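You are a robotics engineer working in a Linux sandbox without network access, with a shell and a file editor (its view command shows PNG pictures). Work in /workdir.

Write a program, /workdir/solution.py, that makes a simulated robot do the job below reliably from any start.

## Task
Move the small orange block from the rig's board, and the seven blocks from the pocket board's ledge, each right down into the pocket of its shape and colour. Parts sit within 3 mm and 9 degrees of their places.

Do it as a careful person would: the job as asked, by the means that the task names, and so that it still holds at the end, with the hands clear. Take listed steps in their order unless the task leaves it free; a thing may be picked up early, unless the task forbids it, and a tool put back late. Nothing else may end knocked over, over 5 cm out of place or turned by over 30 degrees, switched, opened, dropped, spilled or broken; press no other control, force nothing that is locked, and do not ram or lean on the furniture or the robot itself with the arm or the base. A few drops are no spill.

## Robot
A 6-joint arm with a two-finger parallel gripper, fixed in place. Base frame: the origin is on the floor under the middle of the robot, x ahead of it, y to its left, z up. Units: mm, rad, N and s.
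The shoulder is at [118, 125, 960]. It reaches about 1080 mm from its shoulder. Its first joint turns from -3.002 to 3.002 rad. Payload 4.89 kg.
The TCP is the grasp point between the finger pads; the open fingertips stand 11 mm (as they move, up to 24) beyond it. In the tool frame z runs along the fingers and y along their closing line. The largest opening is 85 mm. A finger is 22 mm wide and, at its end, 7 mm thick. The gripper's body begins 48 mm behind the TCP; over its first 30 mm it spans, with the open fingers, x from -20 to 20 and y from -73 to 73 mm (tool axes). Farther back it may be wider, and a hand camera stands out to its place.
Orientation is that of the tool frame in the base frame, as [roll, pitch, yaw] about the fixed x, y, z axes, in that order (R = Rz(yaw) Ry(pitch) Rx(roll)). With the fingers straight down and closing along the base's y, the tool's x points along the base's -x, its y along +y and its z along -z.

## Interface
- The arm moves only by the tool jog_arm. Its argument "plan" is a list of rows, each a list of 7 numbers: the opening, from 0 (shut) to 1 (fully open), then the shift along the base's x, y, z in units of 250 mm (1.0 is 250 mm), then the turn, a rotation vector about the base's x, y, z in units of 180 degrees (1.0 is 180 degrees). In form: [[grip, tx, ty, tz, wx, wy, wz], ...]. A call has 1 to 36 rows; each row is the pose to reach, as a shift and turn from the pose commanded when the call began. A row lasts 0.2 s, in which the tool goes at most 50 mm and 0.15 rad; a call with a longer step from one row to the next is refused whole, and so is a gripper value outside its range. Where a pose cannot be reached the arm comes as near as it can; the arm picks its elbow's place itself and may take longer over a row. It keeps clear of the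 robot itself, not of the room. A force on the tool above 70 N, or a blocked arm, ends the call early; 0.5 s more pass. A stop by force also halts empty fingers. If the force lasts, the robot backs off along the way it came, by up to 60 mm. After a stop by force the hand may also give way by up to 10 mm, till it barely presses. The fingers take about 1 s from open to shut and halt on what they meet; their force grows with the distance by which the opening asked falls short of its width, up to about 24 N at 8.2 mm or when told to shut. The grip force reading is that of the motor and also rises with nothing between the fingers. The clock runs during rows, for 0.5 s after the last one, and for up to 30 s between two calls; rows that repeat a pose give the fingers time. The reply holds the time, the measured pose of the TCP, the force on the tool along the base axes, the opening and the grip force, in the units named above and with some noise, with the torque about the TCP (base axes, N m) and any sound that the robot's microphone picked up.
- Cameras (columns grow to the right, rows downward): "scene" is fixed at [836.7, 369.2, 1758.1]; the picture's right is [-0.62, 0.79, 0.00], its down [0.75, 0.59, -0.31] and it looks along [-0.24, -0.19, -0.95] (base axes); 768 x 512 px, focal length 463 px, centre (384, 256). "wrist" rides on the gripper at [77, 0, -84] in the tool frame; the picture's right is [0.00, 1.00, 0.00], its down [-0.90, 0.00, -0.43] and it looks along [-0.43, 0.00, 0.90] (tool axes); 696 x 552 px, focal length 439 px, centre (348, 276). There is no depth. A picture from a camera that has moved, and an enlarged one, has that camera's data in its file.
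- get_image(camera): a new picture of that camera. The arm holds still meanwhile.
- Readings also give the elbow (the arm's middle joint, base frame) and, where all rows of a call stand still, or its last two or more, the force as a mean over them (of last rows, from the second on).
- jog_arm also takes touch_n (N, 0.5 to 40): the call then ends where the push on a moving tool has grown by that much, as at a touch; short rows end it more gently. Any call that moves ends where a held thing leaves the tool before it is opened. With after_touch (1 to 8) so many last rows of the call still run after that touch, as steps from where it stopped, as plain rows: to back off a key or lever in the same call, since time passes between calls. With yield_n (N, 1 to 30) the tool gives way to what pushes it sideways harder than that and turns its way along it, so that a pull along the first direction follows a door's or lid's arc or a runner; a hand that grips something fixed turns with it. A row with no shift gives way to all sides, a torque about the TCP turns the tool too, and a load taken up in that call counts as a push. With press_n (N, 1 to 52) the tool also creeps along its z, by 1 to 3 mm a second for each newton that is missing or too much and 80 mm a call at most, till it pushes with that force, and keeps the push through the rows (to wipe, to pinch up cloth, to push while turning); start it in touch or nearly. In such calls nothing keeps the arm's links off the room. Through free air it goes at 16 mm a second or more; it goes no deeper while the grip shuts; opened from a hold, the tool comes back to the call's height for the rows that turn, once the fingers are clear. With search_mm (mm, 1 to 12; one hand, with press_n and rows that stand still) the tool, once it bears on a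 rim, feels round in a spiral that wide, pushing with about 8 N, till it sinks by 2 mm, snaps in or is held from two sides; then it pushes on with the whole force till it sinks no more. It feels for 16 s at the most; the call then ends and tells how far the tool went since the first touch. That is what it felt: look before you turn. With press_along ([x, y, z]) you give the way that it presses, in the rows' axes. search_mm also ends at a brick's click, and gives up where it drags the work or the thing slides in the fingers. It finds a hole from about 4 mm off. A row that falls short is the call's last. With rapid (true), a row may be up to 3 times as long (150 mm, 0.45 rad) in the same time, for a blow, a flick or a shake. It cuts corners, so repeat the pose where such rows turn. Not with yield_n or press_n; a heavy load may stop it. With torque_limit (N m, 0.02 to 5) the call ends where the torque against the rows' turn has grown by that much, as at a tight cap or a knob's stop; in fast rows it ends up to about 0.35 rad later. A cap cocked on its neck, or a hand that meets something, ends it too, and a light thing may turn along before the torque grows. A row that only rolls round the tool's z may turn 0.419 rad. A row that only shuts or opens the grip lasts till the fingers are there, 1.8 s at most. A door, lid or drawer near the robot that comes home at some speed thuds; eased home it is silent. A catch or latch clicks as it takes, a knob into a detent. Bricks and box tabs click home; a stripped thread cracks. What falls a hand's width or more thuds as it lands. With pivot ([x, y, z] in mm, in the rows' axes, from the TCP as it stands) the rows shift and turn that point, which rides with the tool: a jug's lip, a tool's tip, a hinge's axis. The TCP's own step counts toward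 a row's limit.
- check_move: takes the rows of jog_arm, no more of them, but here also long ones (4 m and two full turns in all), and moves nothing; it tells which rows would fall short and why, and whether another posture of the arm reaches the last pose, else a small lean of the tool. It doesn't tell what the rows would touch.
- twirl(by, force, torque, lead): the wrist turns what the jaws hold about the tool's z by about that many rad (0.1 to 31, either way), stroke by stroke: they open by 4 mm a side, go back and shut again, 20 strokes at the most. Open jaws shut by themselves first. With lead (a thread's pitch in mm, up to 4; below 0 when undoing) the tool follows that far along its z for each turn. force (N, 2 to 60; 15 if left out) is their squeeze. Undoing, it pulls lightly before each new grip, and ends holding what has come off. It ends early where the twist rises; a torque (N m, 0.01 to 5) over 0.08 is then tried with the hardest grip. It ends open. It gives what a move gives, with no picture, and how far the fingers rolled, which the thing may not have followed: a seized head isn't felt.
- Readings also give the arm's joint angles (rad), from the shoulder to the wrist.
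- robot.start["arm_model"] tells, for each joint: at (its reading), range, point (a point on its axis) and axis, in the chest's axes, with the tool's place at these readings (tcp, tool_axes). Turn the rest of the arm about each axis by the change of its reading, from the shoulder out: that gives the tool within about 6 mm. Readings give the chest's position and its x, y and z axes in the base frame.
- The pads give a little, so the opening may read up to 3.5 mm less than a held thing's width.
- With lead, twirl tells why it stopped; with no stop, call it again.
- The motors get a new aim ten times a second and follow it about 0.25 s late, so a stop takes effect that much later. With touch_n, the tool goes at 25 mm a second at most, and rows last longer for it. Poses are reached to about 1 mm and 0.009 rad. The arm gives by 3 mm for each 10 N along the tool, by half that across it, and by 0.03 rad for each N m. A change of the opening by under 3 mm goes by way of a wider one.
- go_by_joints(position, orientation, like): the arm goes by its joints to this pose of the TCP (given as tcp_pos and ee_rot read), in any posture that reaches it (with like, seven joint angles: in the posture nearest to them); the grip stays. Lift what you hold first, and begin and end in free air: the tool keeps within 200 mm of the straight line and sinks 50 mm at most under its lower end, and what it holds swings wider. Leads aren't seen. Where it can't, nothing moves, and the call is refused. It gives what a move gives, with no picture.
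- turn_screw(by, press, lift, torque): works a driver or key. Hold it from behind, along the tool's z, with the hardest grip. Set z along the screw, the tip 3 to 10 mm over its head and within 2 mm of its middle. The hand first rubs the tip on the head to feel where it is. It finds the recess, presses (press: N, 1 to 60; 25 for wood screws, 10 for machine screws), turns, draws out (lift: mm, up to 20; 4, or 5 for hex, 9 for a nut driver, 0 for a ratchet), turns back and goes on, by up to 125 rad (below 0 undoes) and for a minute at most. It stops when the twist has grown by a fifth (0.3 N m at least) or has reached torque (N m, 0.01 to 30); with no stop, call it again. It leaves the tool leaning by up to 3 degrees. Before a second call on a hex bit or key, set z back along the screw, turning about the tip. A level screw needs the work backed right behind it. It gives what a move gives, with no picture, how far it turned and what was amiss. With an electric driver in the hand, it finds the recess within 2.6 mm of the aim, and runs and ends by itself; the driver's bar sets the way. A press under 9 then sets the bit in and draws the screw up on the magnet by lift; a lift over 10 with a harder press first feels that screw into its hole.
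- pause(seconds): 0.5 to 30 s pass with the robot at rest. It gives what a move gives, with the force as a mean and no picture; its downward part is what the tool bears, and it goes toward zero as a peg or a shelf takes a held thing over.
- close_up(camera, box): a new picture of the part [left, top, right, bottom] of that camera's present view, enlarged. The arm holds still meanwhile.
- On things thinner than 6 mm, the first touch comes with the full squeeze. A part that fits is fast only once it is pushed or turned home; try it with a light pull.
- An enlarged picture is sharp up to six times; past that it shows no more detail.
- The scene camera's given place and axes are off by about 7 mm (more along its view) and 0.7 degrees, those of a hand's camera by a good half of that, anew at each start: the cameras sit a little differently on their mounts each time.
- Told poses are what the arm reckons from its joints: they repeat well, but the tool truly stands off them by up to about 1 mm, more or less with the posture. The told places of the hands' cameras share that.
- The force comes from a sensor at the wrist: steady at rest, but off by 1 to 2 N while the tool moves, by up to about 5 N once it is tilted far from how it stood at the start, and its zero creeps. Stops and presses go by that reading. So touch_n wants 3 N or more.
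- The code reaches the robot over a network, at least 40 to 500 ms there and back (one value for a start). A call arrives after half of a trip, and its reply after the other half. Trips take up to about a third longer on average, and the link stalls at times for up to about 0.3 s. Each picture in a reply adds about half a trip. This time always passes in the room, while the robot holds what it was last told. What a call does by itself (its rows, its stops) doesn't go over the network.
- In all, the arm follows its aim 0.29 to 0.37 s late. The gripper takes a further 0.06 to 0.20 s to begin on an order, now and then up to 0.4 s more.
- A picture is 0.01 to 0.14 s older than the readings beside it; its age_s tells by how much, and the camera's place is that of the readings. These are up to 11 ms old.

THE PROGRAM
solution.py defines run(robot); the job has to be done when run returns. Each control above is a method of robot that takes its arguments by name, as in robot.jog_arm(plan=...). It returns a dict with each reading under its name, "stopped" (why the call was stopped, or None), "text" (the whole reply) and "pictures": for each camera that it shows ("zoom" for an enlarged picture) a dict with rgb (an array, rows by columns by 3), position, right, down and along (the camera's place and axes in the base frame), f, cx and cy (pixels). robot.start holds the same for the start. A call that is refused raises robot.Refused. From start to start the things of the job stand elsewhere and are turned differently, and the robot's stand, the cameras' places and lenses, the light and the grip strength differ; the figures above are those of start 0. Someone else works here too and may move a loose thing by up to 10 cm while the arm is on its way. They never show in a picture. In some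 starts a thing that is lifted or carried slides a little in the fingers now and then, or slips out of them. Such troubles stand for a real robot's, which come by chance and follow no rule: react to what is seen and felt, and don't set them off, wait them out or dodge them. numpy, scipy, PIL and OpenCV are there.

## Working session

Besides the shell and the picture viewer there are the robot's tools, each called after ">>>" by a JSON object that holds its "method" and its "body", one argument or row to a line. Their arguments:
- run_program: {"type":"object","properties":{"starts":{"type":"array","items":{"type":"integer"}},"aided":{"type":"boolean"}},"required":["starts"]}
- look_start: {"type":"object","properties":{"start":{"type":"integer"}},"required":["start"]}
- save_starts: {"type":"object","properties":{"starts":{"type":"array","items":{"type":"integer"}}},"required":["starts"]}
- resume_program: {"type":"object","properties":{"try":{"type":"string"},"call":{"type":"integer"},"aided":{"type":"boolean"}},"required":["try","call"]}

Start 0 reads:
time_s: 0.0
tcp_pos: [567.8, -88.0, 1076.6]
ee_rot: [3.142, 0.0, -3.14]
force: [0.0, 0.0, 0.0]
torque: [0.0, 0.0, 0.0]
width: 85.0
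finger_force: 0.1
joint angles: [-0.435, 0.026, 0.0, 1.714, 1.74, 1.571, -0.436]
elbow: [73.0, 2.0, 1385.1]
chest position: [0.1, -0.0, 960.1]
chest axes: [[1.0, 0.0004, 0.0], [-0.0004, 1.0, 0.0], [0.0, 0.0, 1.0]]
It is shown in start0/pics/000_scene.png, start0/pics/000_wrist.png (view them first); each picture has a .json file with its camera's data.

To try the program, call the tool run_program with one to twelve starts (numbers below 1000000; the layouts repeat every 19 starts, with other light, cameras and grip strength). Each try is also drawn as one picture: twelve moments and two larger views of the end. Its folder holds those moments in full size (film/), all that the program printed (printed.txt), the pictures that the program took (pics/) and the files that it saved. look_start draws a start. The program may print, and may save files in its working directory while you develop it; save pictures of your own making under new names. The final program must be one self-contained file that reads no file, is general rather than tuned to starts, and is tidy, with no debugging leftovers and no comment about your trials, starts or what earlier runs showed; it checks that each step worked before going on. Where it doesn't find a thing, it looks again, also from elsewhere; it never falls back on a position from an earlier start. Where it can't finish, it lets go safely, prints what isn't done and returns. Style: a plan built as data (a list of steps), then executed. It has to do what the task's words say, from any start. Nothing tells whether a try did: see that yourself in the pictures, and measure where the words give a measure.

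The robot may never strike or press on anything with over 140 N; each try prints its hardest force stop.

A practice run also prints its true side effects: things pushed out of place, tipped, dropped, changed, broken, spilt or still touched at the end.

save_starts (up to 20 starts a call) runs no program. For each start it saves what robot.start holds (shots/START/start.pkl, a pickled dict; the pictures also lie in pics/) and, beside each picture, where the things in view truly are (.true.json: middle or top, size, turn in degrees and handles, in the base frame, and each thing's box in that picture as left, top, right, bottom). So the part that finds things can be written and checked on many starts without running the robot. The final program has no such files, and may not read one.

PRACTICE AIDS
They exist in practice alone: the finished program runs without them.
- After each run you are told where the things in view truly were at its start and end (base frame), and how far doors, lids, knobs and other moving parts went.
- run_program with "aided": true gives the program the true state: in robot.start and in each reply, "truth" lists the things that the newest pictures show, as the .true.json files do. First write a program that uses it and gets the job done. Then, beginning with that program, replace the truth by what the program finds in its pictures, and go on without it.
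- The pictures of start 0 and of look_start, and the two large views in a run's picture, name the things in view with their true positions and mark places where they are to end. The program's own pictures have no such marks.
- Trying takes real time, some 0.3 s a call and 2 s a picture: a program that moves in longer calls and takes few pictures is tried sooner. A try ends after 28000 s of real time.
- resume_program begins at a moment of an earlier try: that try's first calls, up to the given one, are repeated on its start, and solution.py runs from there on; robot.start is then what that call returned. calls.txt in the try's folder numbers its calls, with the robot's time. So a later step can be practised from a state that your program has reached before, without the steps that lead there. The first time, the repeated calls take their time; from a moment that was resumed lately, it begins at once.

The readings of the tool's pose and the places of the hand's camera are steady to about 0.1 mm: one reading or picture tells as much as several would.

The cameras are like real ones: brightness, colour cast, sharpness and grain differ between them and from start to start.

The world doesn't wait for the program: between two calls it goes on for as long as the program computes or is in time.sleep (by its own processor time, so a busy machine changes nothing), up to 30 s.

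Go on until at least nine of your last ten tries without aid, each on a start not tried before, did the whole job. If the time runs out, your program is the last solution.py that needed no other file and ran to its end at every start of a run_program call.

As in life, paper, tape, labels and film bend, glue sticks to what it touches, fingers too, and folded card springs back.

```bash
cd /workdir; ls -laR . | head -50; cat start0/pics/*.json; nproc; free -g; python3 -c "import numpy, scipy, cv2, PIL; print(numpy.__version__, scipy.__version__, cv2.__version__, PIL.__version__)"
```

```text
.:
total 16
drwxr-xr-x  4 agent agent 4096 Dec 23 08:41 .
drwxr-xr-x 22 root  root  4096 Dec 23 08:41 ..
drwxr-xr-x  2 agent agent 4096 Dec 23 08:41 pics
drwxr-xr-x  3 agent agent 4096 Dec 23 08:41 start0

./pics:
total 8
drwxr-xr-x 2 agent agent 4096 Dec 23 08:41 .
drwxr-xr-x 4 agent agent 4096 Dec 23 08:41 ..

./start0:
total 12
drwxr-xr-x 3 agent agent 4096 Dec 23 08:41 .
drwxr-xr-x 4 agent agent 4096 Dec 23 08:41 ..
drwxr-xr-x 2 agent agent 4096 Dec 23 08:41 pics

./start0/pics:
total 1000
drwxr-xr-x 2 agent agent   4096 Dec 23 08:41 .
drwxr-xr-x 3 agent agent   4096 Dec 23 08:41 ..
-rw-r--r-- 1 agent agent    194 Jan  1  1970 000_scene.json
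-rw-r--r-- 1 agent agent 575314 Jan  1  1970 000_scene.png
-rw-r--r-- 1 agent agent    193 Jan  1  1970 000_wrist.json
-rw-r--r-- 1 agent agent 426013 Jan  1  1970 000_wrist.png
{"position": [836.7, 369.2, 1758.1], "right": [-0.6179, 0.7863, 0.0], "down": [0.7483, 0.588, -0.307], "along": [-0.2414, -0.1897, -0.9517], "f": 462.8, "cx": 384.0, "cy": 256.0, "age_s": 0.024}{"position": [491.7, -87.4, 1161.6], "right": [-0.0015, 1.0, 0.0013], "down": [0.9027, 0.0008, 0.4302], "along": [0.4302, 0.0018, -0.9027], "f": 438.9, "cx": 348.0, "cy": 276.0, "age_s": 0.033}2
               total        used        free      shared  buff/cache   available
Mem:               3           0           3           0           0           3
Swap:              0           0           0
2.3.5 1.16.1 4.12.0 12.3.0
```

View /workdir/start0/pics/000_scene.png

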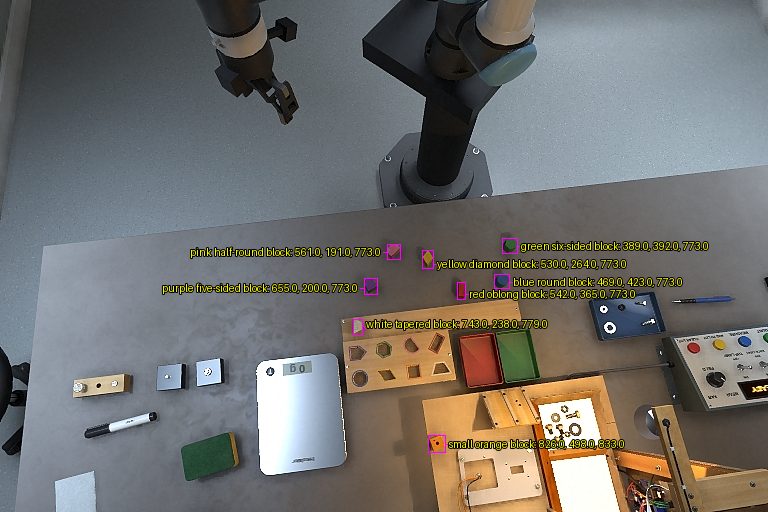

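View /workdir/start0/pics/000_wrist.png

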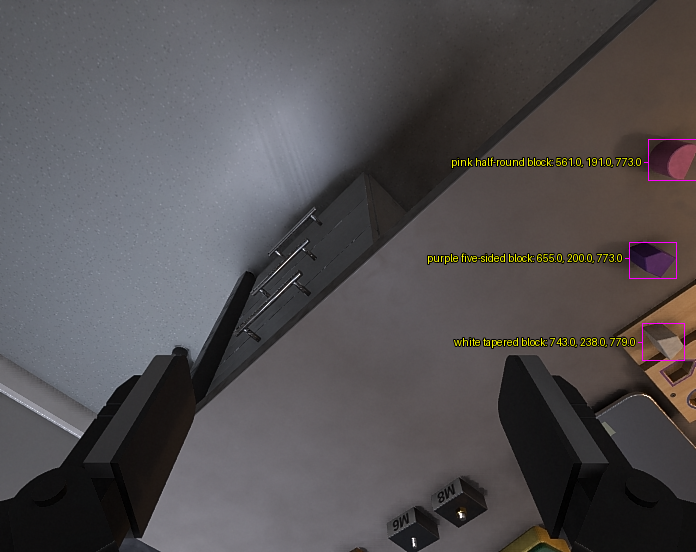

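>>> {"method": "save_starts", "body": {
  "starts": [0,1,2,3,4,5,6,7,8,9,10,11,12,13,14,15,16,17,18]
}}

```text
shots/0: start.pkl, pics/000_scene.true.json, pics/000_wrist.true.json
shots/1: start.pkl, pics/000_scene.true.json, pics/000_wrist.true.json
shots/2: start.pkl, pics/000_scene.true.json, pics/000_wrist.true.json
shots/3: start.pkl, pics/000_scene.true.json, pics/000_wrist.true.json
shots/4: start.pkl, pics/000_scene.true.json, pics/000_wrist.true.json
shots/5: start.pkl, pics/000_scene.true.json, pics/000_wrist.true.json
shots/6: start.pkl, pics/000_scene.true.json, pics/000_wrist.true.json
shots/7: start.pkl, pics/000_scene.true.json, pics/000_wrist.true.json
shots/8: start.pkl, pics/000_scene.true.json, pics/000_wrist.true.json
shots/9: start.pkl, pics/000_scene.true.json, pics/000_wrist.true.json
shots/10: start.pkl, pics/000_scene.true.json, pics/000_wrist.true.json
shots/11: start.pkl, pics/000_scene.true.json, pics/000_wrist.true.json
shots/12: start.pkl, pics/000_scene.true.json, pics/000_wrist.true.json
shots/13: start.pkl, pics/000_scene.true.json, pics/000_wrist.true.json
shots/14: start.pkl, pics/000_scene.true.json, pics/000_wrist.true.json
shots/15: start.pkl, pics/000_scene.true.json, pics/000_wrist.true.json
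shots/16: start.pkl, pics/000_scene.true.json, pics/000_wrist.true.json
shots/17: start.pkl, pics/000_scene.true.json, pics/000_wrist.true.json
shots/18: start.pkl, pics/000_scene.true.json, pics/000_wrist.true.json
```

>>> {"method": "look_start", "body": {
  "start": 1
}}

```text
time_s: 0.0
tcp_pos: [324.6, 340.0, 1003.1]
ee_rot: [-3.142, 0.0, -3.14]
force: [0.0, 0.0, 0.0]
torque: [0.0, 0.0, 0.0]
width: 85.2
finger_force: 0.1
joint angles: [0.592, -0.138, 0.0, 2.063, 1.925, 1.571, 0.592]
elbow: [8.3, -27.1, 1380.9]
chest position: [0.0, -0.1, 960.1]
chest axes: [[1.0, 0.0004, 0.0], [-0.0004, 1.0, 0.0], [0.0, 0.0, 1.0]]
pictures: runs/002_start1/pics/000_scene.png, runs/002_start1/pics/000_wrist.png
```

```bash
cd /workdir; ls shots/0 shots/0/pics; cat shots/0/pics/000_scene.true.json; echo; cat shots/0/pics/000_wrist.true.json; python3 -c "
import pickle
d=pickle.load(open('shots/0/start.pkl','rb'))
for k,v in d.items():
    if k!='pictures': print(k, v)
"
```

```text
shots/0:
pics
start.pkl

shots/0/pics:
000_scene.json
000_scene.png
000_scene.true.json
000_wrist.json
000_wrist.png
000_wrist.true.json
{"time_s": 0.0, "things": [{"name": "small orange block", "centre": [826.0, 498.0, 833.0], "size": [22.0, 22.0, 27.0], "yaw": -122.0, "tilt": 0, "foot_top_z": [820.0, 847.0], "box": [428, 435, 445, 452]}, {"name": "green six-sided block", "centre": [389.0, 392.0, 773.0], "size": [28.0, 24.0, 27.0], "yaw": 143.0, "tilt": 0, "foot_top_z": [760.0, 787.0], "box": [502, 238, 517, 253]}, {"name": "blue round block", "centre": [469.0, 423.0, 773.0], "size": [26.0, 26.0, 27.0], "yaw": 96.0, "tilt": 0, "foot_top_z": [760.0, 787.0], "box": [494, 274, 509, 288]}, {"name": "red oblong block", "centre": [542.0, 365.0, 773.0], "size": [32.0, 14.0, 27.0], "yaw": -147.0, "tilt": 0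, "foot_top_z": [760.0, 787.0], "box": [457, 282, 465, 299]}, {"name": "yellow diamond block", "centre": [530.0, 264.0, 773.0], "size": [36.0, 23.0, 27.0], "yaw": -145.0, "tilt": 0, "foot_top_z": [760.0, 787.0], "box": [422, 250, 433, 268]}, {"name": "purple five-sided block", "centre": [655.0, 200.0, 773.0], "size": [22.0, 28.0, 27.0], "yaw": 158.0, "tilt": 0, "foot_top_z": [760.0, 787.0], "box": [364, 278, 377, 294]}, {"name": "white tapered block", "centre": [743.0, 238.0, 779.0], "size": [32.0, 18.0, 27.0], "yaw": 41.0, "tilt": 0, "foot_top_z": [766.0, 793.0], "box": [353, 319, 362, 335]}, {"name": "pink half-round block", "centre": [561.0, 191.0, 773.0], "size": [30.0, 20.0, 27.0], "yaw": 173.0, "tilt": 0, "foot_top_z": [760.0, 787.0], "box": [387, 244, 400, 259]}]}
{"time_s": 0.0, "things": [{"name": "small orange block", "centre": [826.0, 498.0, 833.0], "size": [22.0, 22.0, 27.0], "yaw": -122.0, "tilt": 0, "foot_top_z": [820.0, 847.0]}, {"name": "green six-sided block", "centre": [389.0, 392.0, 773.0], "size": [28.0, 24.0, 27.0], "yaw": 143.0, "tilt": 0, "foot_top_z": [760.0, 787.0]}, {"name": "blue round block", "centre": [469.0, 423.0, 773.0], "size": [26.0, 26.0, 27.0], "yaw": 96.0, "tilt": 0, "foot_top_z": [760.0, 787.0]}, {"name": "red oblong block", "centre": [542.0, 365.0, 773.0], "size": [32.0, 14.0, 27.0], "yaw": -147.0, "tilt": 0, "foot_top_z": [760.0, 787.0]}, {"name": "yellow diamond block", "centre": [530.0, 264.0, 773.0], "size": [36.0, 23.0, 27.0], "yaw": -145.0, "tilt": 0, "foot_top_z": [760.0, 787.0]}, {"name": "purple five-sided block", "centre": [655.0, 200.0, 773.0], "size": [22.0, 28.0, 27.0], "yaw": 158.0, "tilt": 0, "foot_top_z": [760.0, 787.0], "box": [629, 242, 676, 278]}, {"name": "white tapered block", "centre": [743.0, 238.0, 779.0], "size":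 [32.0, 18.0, 27.0], "yaw": 41.0, "tilt": 0, "foot_top_z": [766.0, 793.0], "box": [642, 323, 684, 360]}, {"name": "pink half-round block", "centre": [561.0, 191.0, 773.0], "size": [30.0, 20.0, 27.0], "yaw": 173.0, "tilt": 0, "foot_top_z": [760.0, 787.0], "box": [648, 139, 696, 180]}]}stopped None
text time_s: 0.0
tcp_pos: [567.8, -88.0, 1076.6]
ee_rot: [3.142, 0.0, -3.14]
force: [0.0, 0.0, 0.0]
torque: [0.0, 0.0, 0.0]
width: 85.0
finger_force: 0.1
joint angles: [-0.435, 0.026, 0.0, 1.714, 1.74, 1.571, -0.436]
elbow: [73.0, 2.0, 1385.1]
chest position: [0.1, -0.0, 960.1]
chest axes: [[1.0, 0.0004, 0.0], [-0.0004, 1.0, 0.0], [0.0, 0.0, 1.0]]
time_s 0.0
tcp_pos [567.8, -88.0, 1076.6]
ee_rot [3.142, 0.0, -3.14]
force [0.0, 0.0, 0.0]
torque [0.0, 0.0, 0.0]
width 85.0
finger_force 0.1
joint angles [-0.435, 0.026, 0.0, 1.714, 1.74, 1.571, -0.436]
elbow [73.0, 2.0, 1385.1]
chest position [0.1, -0.0, 960.1]
chest axes [[1.0, 0.0004, 0.0], [-0.0004, 1.0, 0.0], [0.0, 0.0, 1.0]]
arm_model {'at': [-0.43511, 0.02653, 0.0, 1.71409, 1.74079, 1.57045, -0.43598], 'range': [[-2.96706, 2.96706], [-1.65806, 1.95477], [0.0, 0.0], [0.03491, 2.86234], [-1.15192, 4.76475], [-2.96706, 2.96706], [-3.05433, 3.05433]], 'point': [[60.0, 0.0, 0.0], [118.2, 125.1, 0.0], [118.2, 125.1, 0.0], [73.2, 1.6, 424.9], [423.5, -161.3, 358.6], [477.1, -46.1, 358.6], [567.8, -88.2, 258.6]], 'axis': [[0.0, 0.0, 1.0], [0.4215, 0.9068, 0.0], [0.0, 0.0, 0.0], [0.4215, 0.9068, 0.0], [-0.4215, -0.9068, 0.0], [-0.9068, 0.4215, -0.0002], [0.0003, 0.0002, -1.0]], 'slides': [False, False, False, False, False, False, False], 'tcp': [567.8, -88.2, 116.6], 'tool_axes': [[-1.0, -0.0009, -0.0003], [-0.0009, 1.0, 0.0002], [0.0003, 0.0002, -1.0]]}
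```

View /workdir/runs/002_start1/pics/000_scene.png

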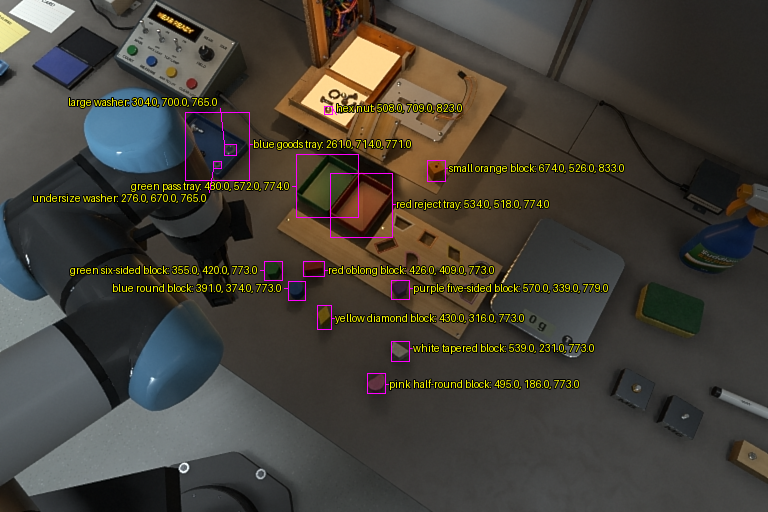

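View /workdir/runs/002_start1/pics/000_wrist.png

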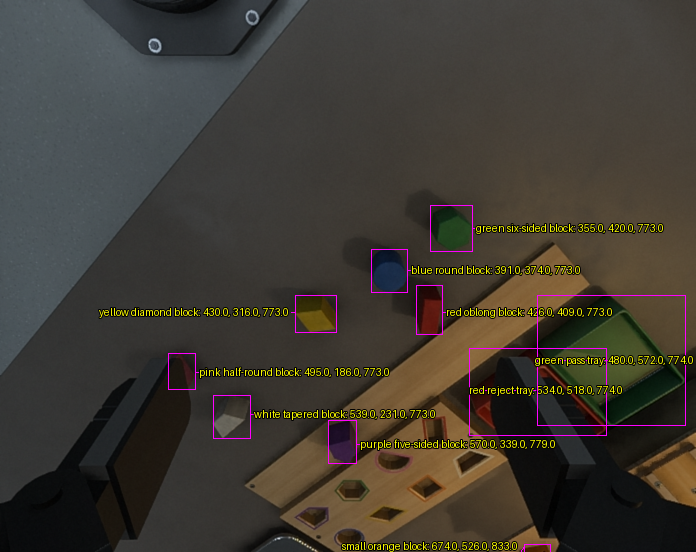

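```bash
cd /workdir; mkdir -p dev; cat > dev/overview.py <<'E'
import pickle, json, numpy as np, cv2
for s in range(19):
    d=pickle.load(open(f'shots/{s}/start.pkl','rb'))
    t=json.load(open(f'shots/{s}/pics/000_scene.true.json'))
    p=d['pictures']['scene']
    print(s,'tcp',d['tcp_pos'],d['ee_rot'],'cam',np.round(p['position']),round(p['f']),'wf',round(d['pictures']['wrist']['f']),'chest',d['chest position'], 'j',d['joint angles'])
    for th in t['things']:
        print('    ',th['name'],th['centre'],th['size'],th['yaw'],th.get('tilt'),th.get('box'))
E
python3 dev/overview.py | grep -v -E "washer|nut|tray" | cut -c1-260
```

```text
0 tcp [567.8, -88.0, 1076.6] [3.142, 0.0, -3.14] cam [ 837.  369. 1758.] 463 wf 439 chest [0.1, -0.0, 960.1] j [-0.435, 0.026, 0.0, 1.714, 1.74, 1.571, -0.436]
     small orange block [826.0, 498.0, 833.0] [22.0, 22.0, 27.0] -122.0 0 [428, 435, 445, 452]
     green six-sided block [389.0, 392.0, 773.0] [28.0, 24.0, 27.0] 143.0 0 [502, 238, 517, 253]
     blue round block [469.0, 423.0, 773.0] [26.0, 26.0, 27.0] 96.0 0 [494, 274, 509, 288]
     red oblong block [542.0, 365.0, 773.0] [32.0, 14.0, 27.0] -147.0 0 [457, 282, 465, 299]
     yellow diamond block [530.0, 264.0, 773.0] [36.0, 23.0, 27.0] -145.0 0 [422, 250, 433, 268]
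     purple five-sided block [655.0, 200.0, 773.0] [22.0, 28.0, 27.0] 158.0 0 [364, 278, 377, 294]
     white tapered block [743.0, 238.0, 779.0] [32.0, 18.0, 27.0] 41.0 0 [353, 319, 362, 335]
     pink half-round block [561.0, 191.0, 773.0] [30.0, 20.0, 27.0] 173.0 0 [387, 244, 400, 259]
1 tcp [324.6, 340.0, 1003.1] [-3.142, 0.0, -3.14] cam [ 456.   26. 1647.] 537 wf 439 chest [0.0, -0.1, 960.1] j [0.592, -0.138, 0.0, 2.063, 1.925, 1.571, 0.592]
     small orange block [674.0, 526.0, 833.0] [22.0, 22.0, 27.0] 15.0 0 [427, 160, 445, 181]
     green six-sided block [355.0, 420.0, 773.0] [28.0, 24.0, 27.0] 115.0 0 [264, 261, 282, 280]
     blue round block [391.0, 374.0, 773.0] [26.0, 26.0, 27.0] 54.0 0 [288, 281, 305, 300]
     red oblong block [426.0, 409.0, 773.0] [32.0, 14.0, 27.0] 178.0 0 [303, 261, 324, 276]
     yellow diamond block [430.0, 316.0, 773.0] [36.0, 23.0, 27.0] 65.0 0 [317, 305, 331, 329]
     purple five-sided block [570.0, 339.0, 779.0] [22.0, 28.0, 27.0] -70.0 0 [391, 280, 409, 299]
     white tapered block [539.0, 231.0, 773.0] [32.0, 18.0, 27.0] 135.0 0 [391, 341, 409, 361]
     pink half-round block [495.0, 186.0, 773.0] [30.0, 20.0, 27.0] -158.0 0 [367, 373, 385, 393]
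2 tcp [596.7, 148.2, 1055.1] [3.141, 0.0, 3.141] cam [ 755.  282. 1666.] 671 wf 439 chest [0.1, 0.2, 960.0] j [0.026, 0.136, 0.0, 1.651, 1.785, 1.571, 0.026]
     small orange block [672.0, 578.0, 833.0] [22.0, 22.0, 27.0] 51.0 0 [561, 349, 586, 374]
     green six-sided block [265.0, 428.0, 773.0] [28.0, 24.0, 27.0] -118.0 0 [341, 149, 360, 172]
     blue round block [413.0, 503.0, 779.0] [26.0, 26.0, 27.0] -57.0 0 [425, 214, 444, 237]
     red oblong block [468.0, 397.0, 777.0] [32.0, 14.0, 27.0] 5.0 16 [369, 270, 392, 299]
     yellow diamond block [411.0, 362.0, 773.0] [36.0, 23.0, 27.0] -92.0 0 [331, 249, 355, 269]
     purple five-sided block [500.0, 358.0, 773.0] [22.0, 28.0, 27.0] 18.0 0 [350, 306, 371, 330]
     white tapered block [550.0, 274.0, 773.0] [32.0, 18.0, 27.0] -160.0 0 [309, 356, 331, 381]
     pink half-round block [615.0, 258.0, 776.0] [30.0, 20.0, 27.0] -112.0 28 [309, 411, 336, 432]Traceback (most recent call last):
  File "/workdir/dev/overview.py", line 8, in <module>
    print('    ',th['name'],th['centre'],th['size'],th['yaw'],th.get('tilt'),th.get('box'))
                                         ~~^^^^^^^^
KeyError: 'size'
```

```bash
cd /workdir; cat > dev/mont.py <<'E'
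import pickle, numpy as np, cv2
ims=[]
for s in range(19):
    d=pickle.load(open(f'shots/{s}/start.pkl','rb'))
    im=d['pictures']['scene']['rgb'].copy()
    cv2.putText(im,str(s),(10,30),0,1,(255,255,0),2)
    ims.append(im)
ims.append(ims[0]*0)
for k in range(5):
    a=ims[4*k:4*k+4]
    m=np.vstack([np.hstack(a[:2]),np.hstack(a[2:])])
    cv2.imwrite(f'dev/m{k}.png',m[:,:,::-1])
E
python3 dev/mont.py
```

```text
(no output)
```

```bash
cd /workdir; cat > dev/overview.py <<'E'
import pickle, json, numpy as np, cv2
for s in range(19):
    d=pickle.load(open(f'shots/{s}/start.pkl','rb'))
    t=json.load(open(f'shots/{s}/pics/000_scene.true.json'))
    p=d['pictures']['scene']
    print(s,'tcp',d['tcp_pos'],'cam',np.round(p['position']),round(p['f']),'wf',round(d['pictures']['wrist']['f']),'sh',d['arm_model']['point'][1], d['chest position'])
    o=[]
    for th in t['things']:
        if 'block' in th['name']:
            o.append(f"{th['name'].split()[1 if th['name'].startswith('small') else 0][:3]} {[int(v) for v in th['centre']]} {int(th.get('yaw',999))}"+(f" T{th['tilt']}" if th.get('tilt') else '')+('' if 'box' in th else ' HID'))
        elif 'size' not in th: o.append(str(th))
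    print('    ','; '.join(o))
E
python3 dev/overview.py
```

```text
0 tcp [567.8, -88.0, 1076.6] cam [ 837.  369. 1758.] 463 wf 439 sh [118.2, 125.1, 0.0] [0.1, -0.0, 960.1]
     ora [826, 498, 833] -122; gre [389, 392, 773] 143; blu [469, 423, 773] 96; red [542, 365, 773] -147; yel [530, 264, 773] -145; pur [655, 200, 773] 158; whi [743, 238, 779] 41; pin [561, 191, 773] 173
1 tcp [324.6, 340.0, 1003.1] cam [ 456.   26. 1647.] 537 wf 439 sh [-17.1, 114.5, 0.0] [0.0, -0.1, 960.1]
     ora [674, 526, 833] 15; gre [355, 420, 773] 115; blu [391, 374, 773] 54; red [426, 409, 773] 178; yel [430, 316, 773] 65; pur [570, 339, 779] -70; whi [539, 231, 773] 135; pin [495, 186, 773] -158
2 tcp [596.7, 148.2, 1055.1] cam [ 755.  282. 1666.] 671 wf 439 sh [56.3, 138.0, 0.0] [0.1, 0.2, 960.0]
     ora [672, 578, 833] 51; gre [265, 428, 773] -118; blu [413, 503, 779] -57; red [468, 397, 777] 5 T16; yel [411, 362, 773] -92; pur [500, 358, 773] 18; whi [550, 274, 773] -160; pin [615, 258, 776] -112 T28; {'name': 'flat digital scale tare button', 'centre': [784.0, 226.0, 779.0], 'handles': [[784.0, 226.0, 781.0]], 'moves': 'slides', 'axis': [0.0, 0.0, -1.0], 'now': -0.0, 'shut_open': [0.0, 2.0]}
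3 tcp [463.0, 320.1, 1021.1] cam [ 593.  736. 1670.] 641 wf 439 sh [5.3, 126.7, 0.0] [0.1, 0.1, 960.2]
     ora [729, 650, 833] -177; gre [346, 571, 773] -22; blu [391, 485, 773] 39; red [530, 399, 773] -11; yel [592, 473, 779] 12; pur [473, 385, 773] -128; whi [614, 417, 779] 95; pin [522, 271, 773] -55
4 tcp [635.3, -96.2, 1052.3] cam [ 420.  351. 1709.] 583 wf 439 sh [113.4, 127.2, 0.0] [-0.2, 0.0, 960.2]
     ora [726, 462, 833] -51; gre [405, 279, 773] -154; blu [453, 369, 779] -60; red [605, 248, 779] 45; yel [561, 166, 773] -93; pur [529, 210, 773] -110; whi [590, 102, 773] -135; pin [531, 104, 773] 14; {'name': 'flat digital scale tare button', 'centre': [855.0, 84.0, 779.0], 'handles': [[855.0, 84.0, 781.0]], 'moves': 'slides', 'axis': [0.0, 0.0, -1.0], 'now': -0.0, 'shut_open': [0.0, 2.0], 'box': [379, 56, 389, 67]}
5 tcp [542.4, 140.3, 1099.0] cam [ 659.  264. 1704.] 703 wf 439 sh [58.2, 138.0, 0.0] [-0.1, 0.1, 960.0]
     ora [790, 595, 833] -130; gre [462, 483, 773] -115; blu [590, 477, 773] -106; red [551, 381, 773] 46; yel [600, 362, 773] -9; pur [682, 383, 770] 108 T90; whi [746, 378, 779] 40; pin [746, 310, 770] 136 T90
6 tcp [540.9, 146.0, 1026.4] cam [ 761.  393. 1673.] 536 wf 439 sh [56.8, 138.0, 0.0] [0.0, -0.1, 960.0]
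     ora [701, 513, 833] -20; gre [399, 355, 773] 112; blu [424, 288, 773] -118; red [482, 412, 779] 117; yel [592, 289, 779] 58; pur [645, 278, 779] 135; whi [587, 203, 773] -128; pin [503, 190, 773] -18; {'name': 'flat digital scale tare button', 'centre': [855.0, 155.0, 779.0], 'handles': [[855.0, 155.0, 781.0]], 'moves': 'slides', 'axis': [0.0, 0.0, -1.0], 'now': -0.0, 'shut_open': [0.0, 2.0], 'box': [206, 465, 219, 478]}
7 tcp [467.4, 401.5, 1093.5] cam [ 707.  286. 1700.] 703 wf 439 sh [-11.2, 118.2, 0.0] [0.2, 0.0, 960.1]
     ora [684, 539, 833] -16; gre [356, 363, 773] 16; blu [469, 417, 779] -114; red [462, 315, 773] -64; yel [549, 271, 773] -172; pur [582, 345, 779] -57; whi [517, 207, 773] 23; pin [607, 143, 773] 39
8 tcp [554.7, 78.9, 1026.3] cam [ 694.  548. 1687.] 523 wf 439 sh [75.5, 137.1, 0.0] [-0.0, -0.1, 960.1]
     ora [773, 559, 833] 104; gre [470, 335, 773] 131; blu [531, 446, 779] -50; red [485, 402, 773] -74; yel [558, 267, 773] -159; pur [646, 349, 779] 95; whi [685, 238, 771] 127 T90; pin [746, 146, 773] -16; {'name': 'flat digital scale tare button', 'centre': [890.0, 191.0, 779.0], 'handles': [[890.0, 191.0, 781.0]], 'moves': 'slides', 'axis': [0.0, 0.0, -1.0], 'now': -0.0, 'shut_open': [0.0, 2.0], 'box': [185, 280, 195, 290]}
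9 tcp [155.6, 423.5, 1084.8] cam [ 413.  478. 1747.] 703 wf 439 sh [-58.6, 70.5, 0.0] [-0.0, 0.1, 960.0]
     ora [656, 617, 833] -118; gre [371, 391, 773] 67; blu [463, 471, 777] 178 T19; red [467, 342, 773] 175; yel [571, 290, 773] 87; pur [580, 415, 779] -59; whi [652, 347, 779] 142; pin [660, 233, 773] 24
10 tcp [26.0, 524.0, 1015.7] cam [ 395.  345. 1791.] 525 wf 439 sh [-75.4, 26.5, 0.0] [0.1, 0.1, 960.0]
     ora [532, 559, 833] -99; gre [263, 418, 773] 66; blu [383, 482, 779] -152; red [336, 380, 773] -98; yel [363, 344, 773] -134; pur [390, 302, 773] -167; whi [325, 304, 773] 131; pin [524, 192, 773] 19; {'name': 'clear lot key', 'centre': [181.0, 844.0, 804.0], 'handles': [[180.0, 843.0, 809.0]], 'moves': 'slides', 'axis': [0.19, 0.19, -0.96], 'now': -0.0, 'shut_open': [0.0, 4.0], 'box': [97, 121, 110, 133]}
11 tcp [468.4, 291.3, 1063.2] cam [ 479.  610. 1701.] 645 wf 439 sh [12.8, 129.7, 0.0] [-0.1, -0.0, 960.0]
     ora [682, 660, 833] -97; gre [358, 405, 773] -141; blu [389, 526, 773] -45 T90; red [379, 451, 773] -123; yel [516, 488, 779] -60; pur [466, 394, 773] 6; whi [501, 353, 773] 118; pin [583, 235, 773] 40
12 tcp [559.3, -32.3, 1055.5] cam [ 729.  341. 1723.] 556 wf 439 sh [105.4, 130.3, 0.0] [-0.0, 0.0, 959.9]
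     ora [778, 495, 833] -65; gre [468, 539, 773] 34; blu [491, 289, 773] -151; red [580, 404, 779] -168; yel [507, 363, 773] -178; pur [653, 241, 773] 109; whi [695, 261, 779] 143; pin [637, 170, 773] 56
13 tcp [559.8, 29.2, 1036.2] cam [ 819.  335. 1678.] 596 wf 439 sh [89.1, 134.9, 0.0] [-0.1, -0.0, 959.9]
     ora [664, 572, 833] 165; gre [398, 349, 773] 105; blu [475, 410, 779] -46; red [462, 318, 773] 23; yel [517, 288, 773] 99; pur [581, 240, 773] -128; whi [580, 173, 773] -100; pin [662, 262, 779] 146; {'name': 'flat digital scale tare button', 'centre': [855.0, 155.0, 779.0], 'handles': [[855.0, 155.0, 781.0]], 'moves': 'slides', 'axis': [0.0, 0.0, -1.0], 'now': -0.0, 'shut_open': [0.0, 2.0], 'box': [246, 492, 259, 506]}
14 tcp [370.8, 276.5, 1079.1] cam [ 577.  576. 1656.] 623 wf 439 sh [6.3, 127.1, 0.0] [-0.1, -0.1, 959.9]
     ora [734, 490, 833] 46; gre [364, 466, 773] 88; blu [572, 356, 779] -69; red [412, 300, 773] -90; yel [485, 338, 773] -53; pur [537, 255, 773] -46; whi [613, 167, 773] -169; pin [685, 121, 773] 35
15 tcp [355.5, 317.1, 1010.8] cam [ 451.  609. 1708.] 691 wf 439 sh [-6.9, 120.7, 0.0] [0.0, -0.1, 960.0]
     ora [607, 692, 833] -65; gre [317, 448, 773] 72; blu [405, 568, 779] -54; red [344, 500, 773] -54; yel [416, 460, 773] -28; pur [471, 396, 773] -45; whi [508, 329, 773] -155; pin [704, 279, 773] -117
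16 tcp [557.3, 180.3, 1072.4] cam [ 346.  308. 1678.] 539 wf 439 sh [47.4, 137.4, 0.0] [-0.2, -0.1, 960.0]
     ora [681, 531, 833] -70; gre [322, 467, 773] -24; blu [436, 492, 779] 74; red [484, 305, 773] 101; yel [459, 396, 773] -100; pur [557, 357, 779] -48; whi [577, 281, 769] -153 T90; pin [579, 227, 773] 34; {'name': 'flat digital scale tare button', 'centre': [820.0, 190.0, 779.0], 'handles': [[820.0, 190.0, 781.0]], 'moves': 'slides', 'axis': [0.0, 0.0, -1.0], 'now': -0.0, 'shut_open': [0.0, 2.0], 'box': [509, 124, 519, 133]}
17 tcp [615.6, 129.0, 1002.7] cam [ 815.  658. 1677.] 526 wf 439 sh [61.3, 138.0, 0.0] [0.1, -0.0, 960.1]
     ora [742, 725, 833] 95; gre [468, 631, 779] 16; blu [508, 460, 773] 95; red [452, 543, 773] 6; yel [589, 503, 779] 101; pur [584, 402, 773] -78; whi [682, 418, 779] 71; pin [713, 268, 773] -4; {'name': 'flat digital scale tare button', 'centre': [890.0, 332.0, 779.0], 'handles': [[890.0, 332.0, 781.0]], 'moves': 'slides', 'axis': [0.0, 0.0, -1.0], 'now': -0.0, 'shut_open': [0.0, 2.0], 'box': [201, 347, 212, 358]}
18 tcp [226.7, 420.4, 1067.1] cam [ 752.  333. 1743.] 523 wf 439 sh [-47.5, 86.5, 0.0] [0.0, 0.1, 960.0]
     ora [772, 589, 833] -15; gre [446, 485, 773] -100; blu [576, 496, 779] 156; red [508, 410, 773] -66; yel [662, 328, 770] -179 T90; pur [644, 260, 773] -16; whi [602, 308, 773] 54; pin [792, 240, 773] 8
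```

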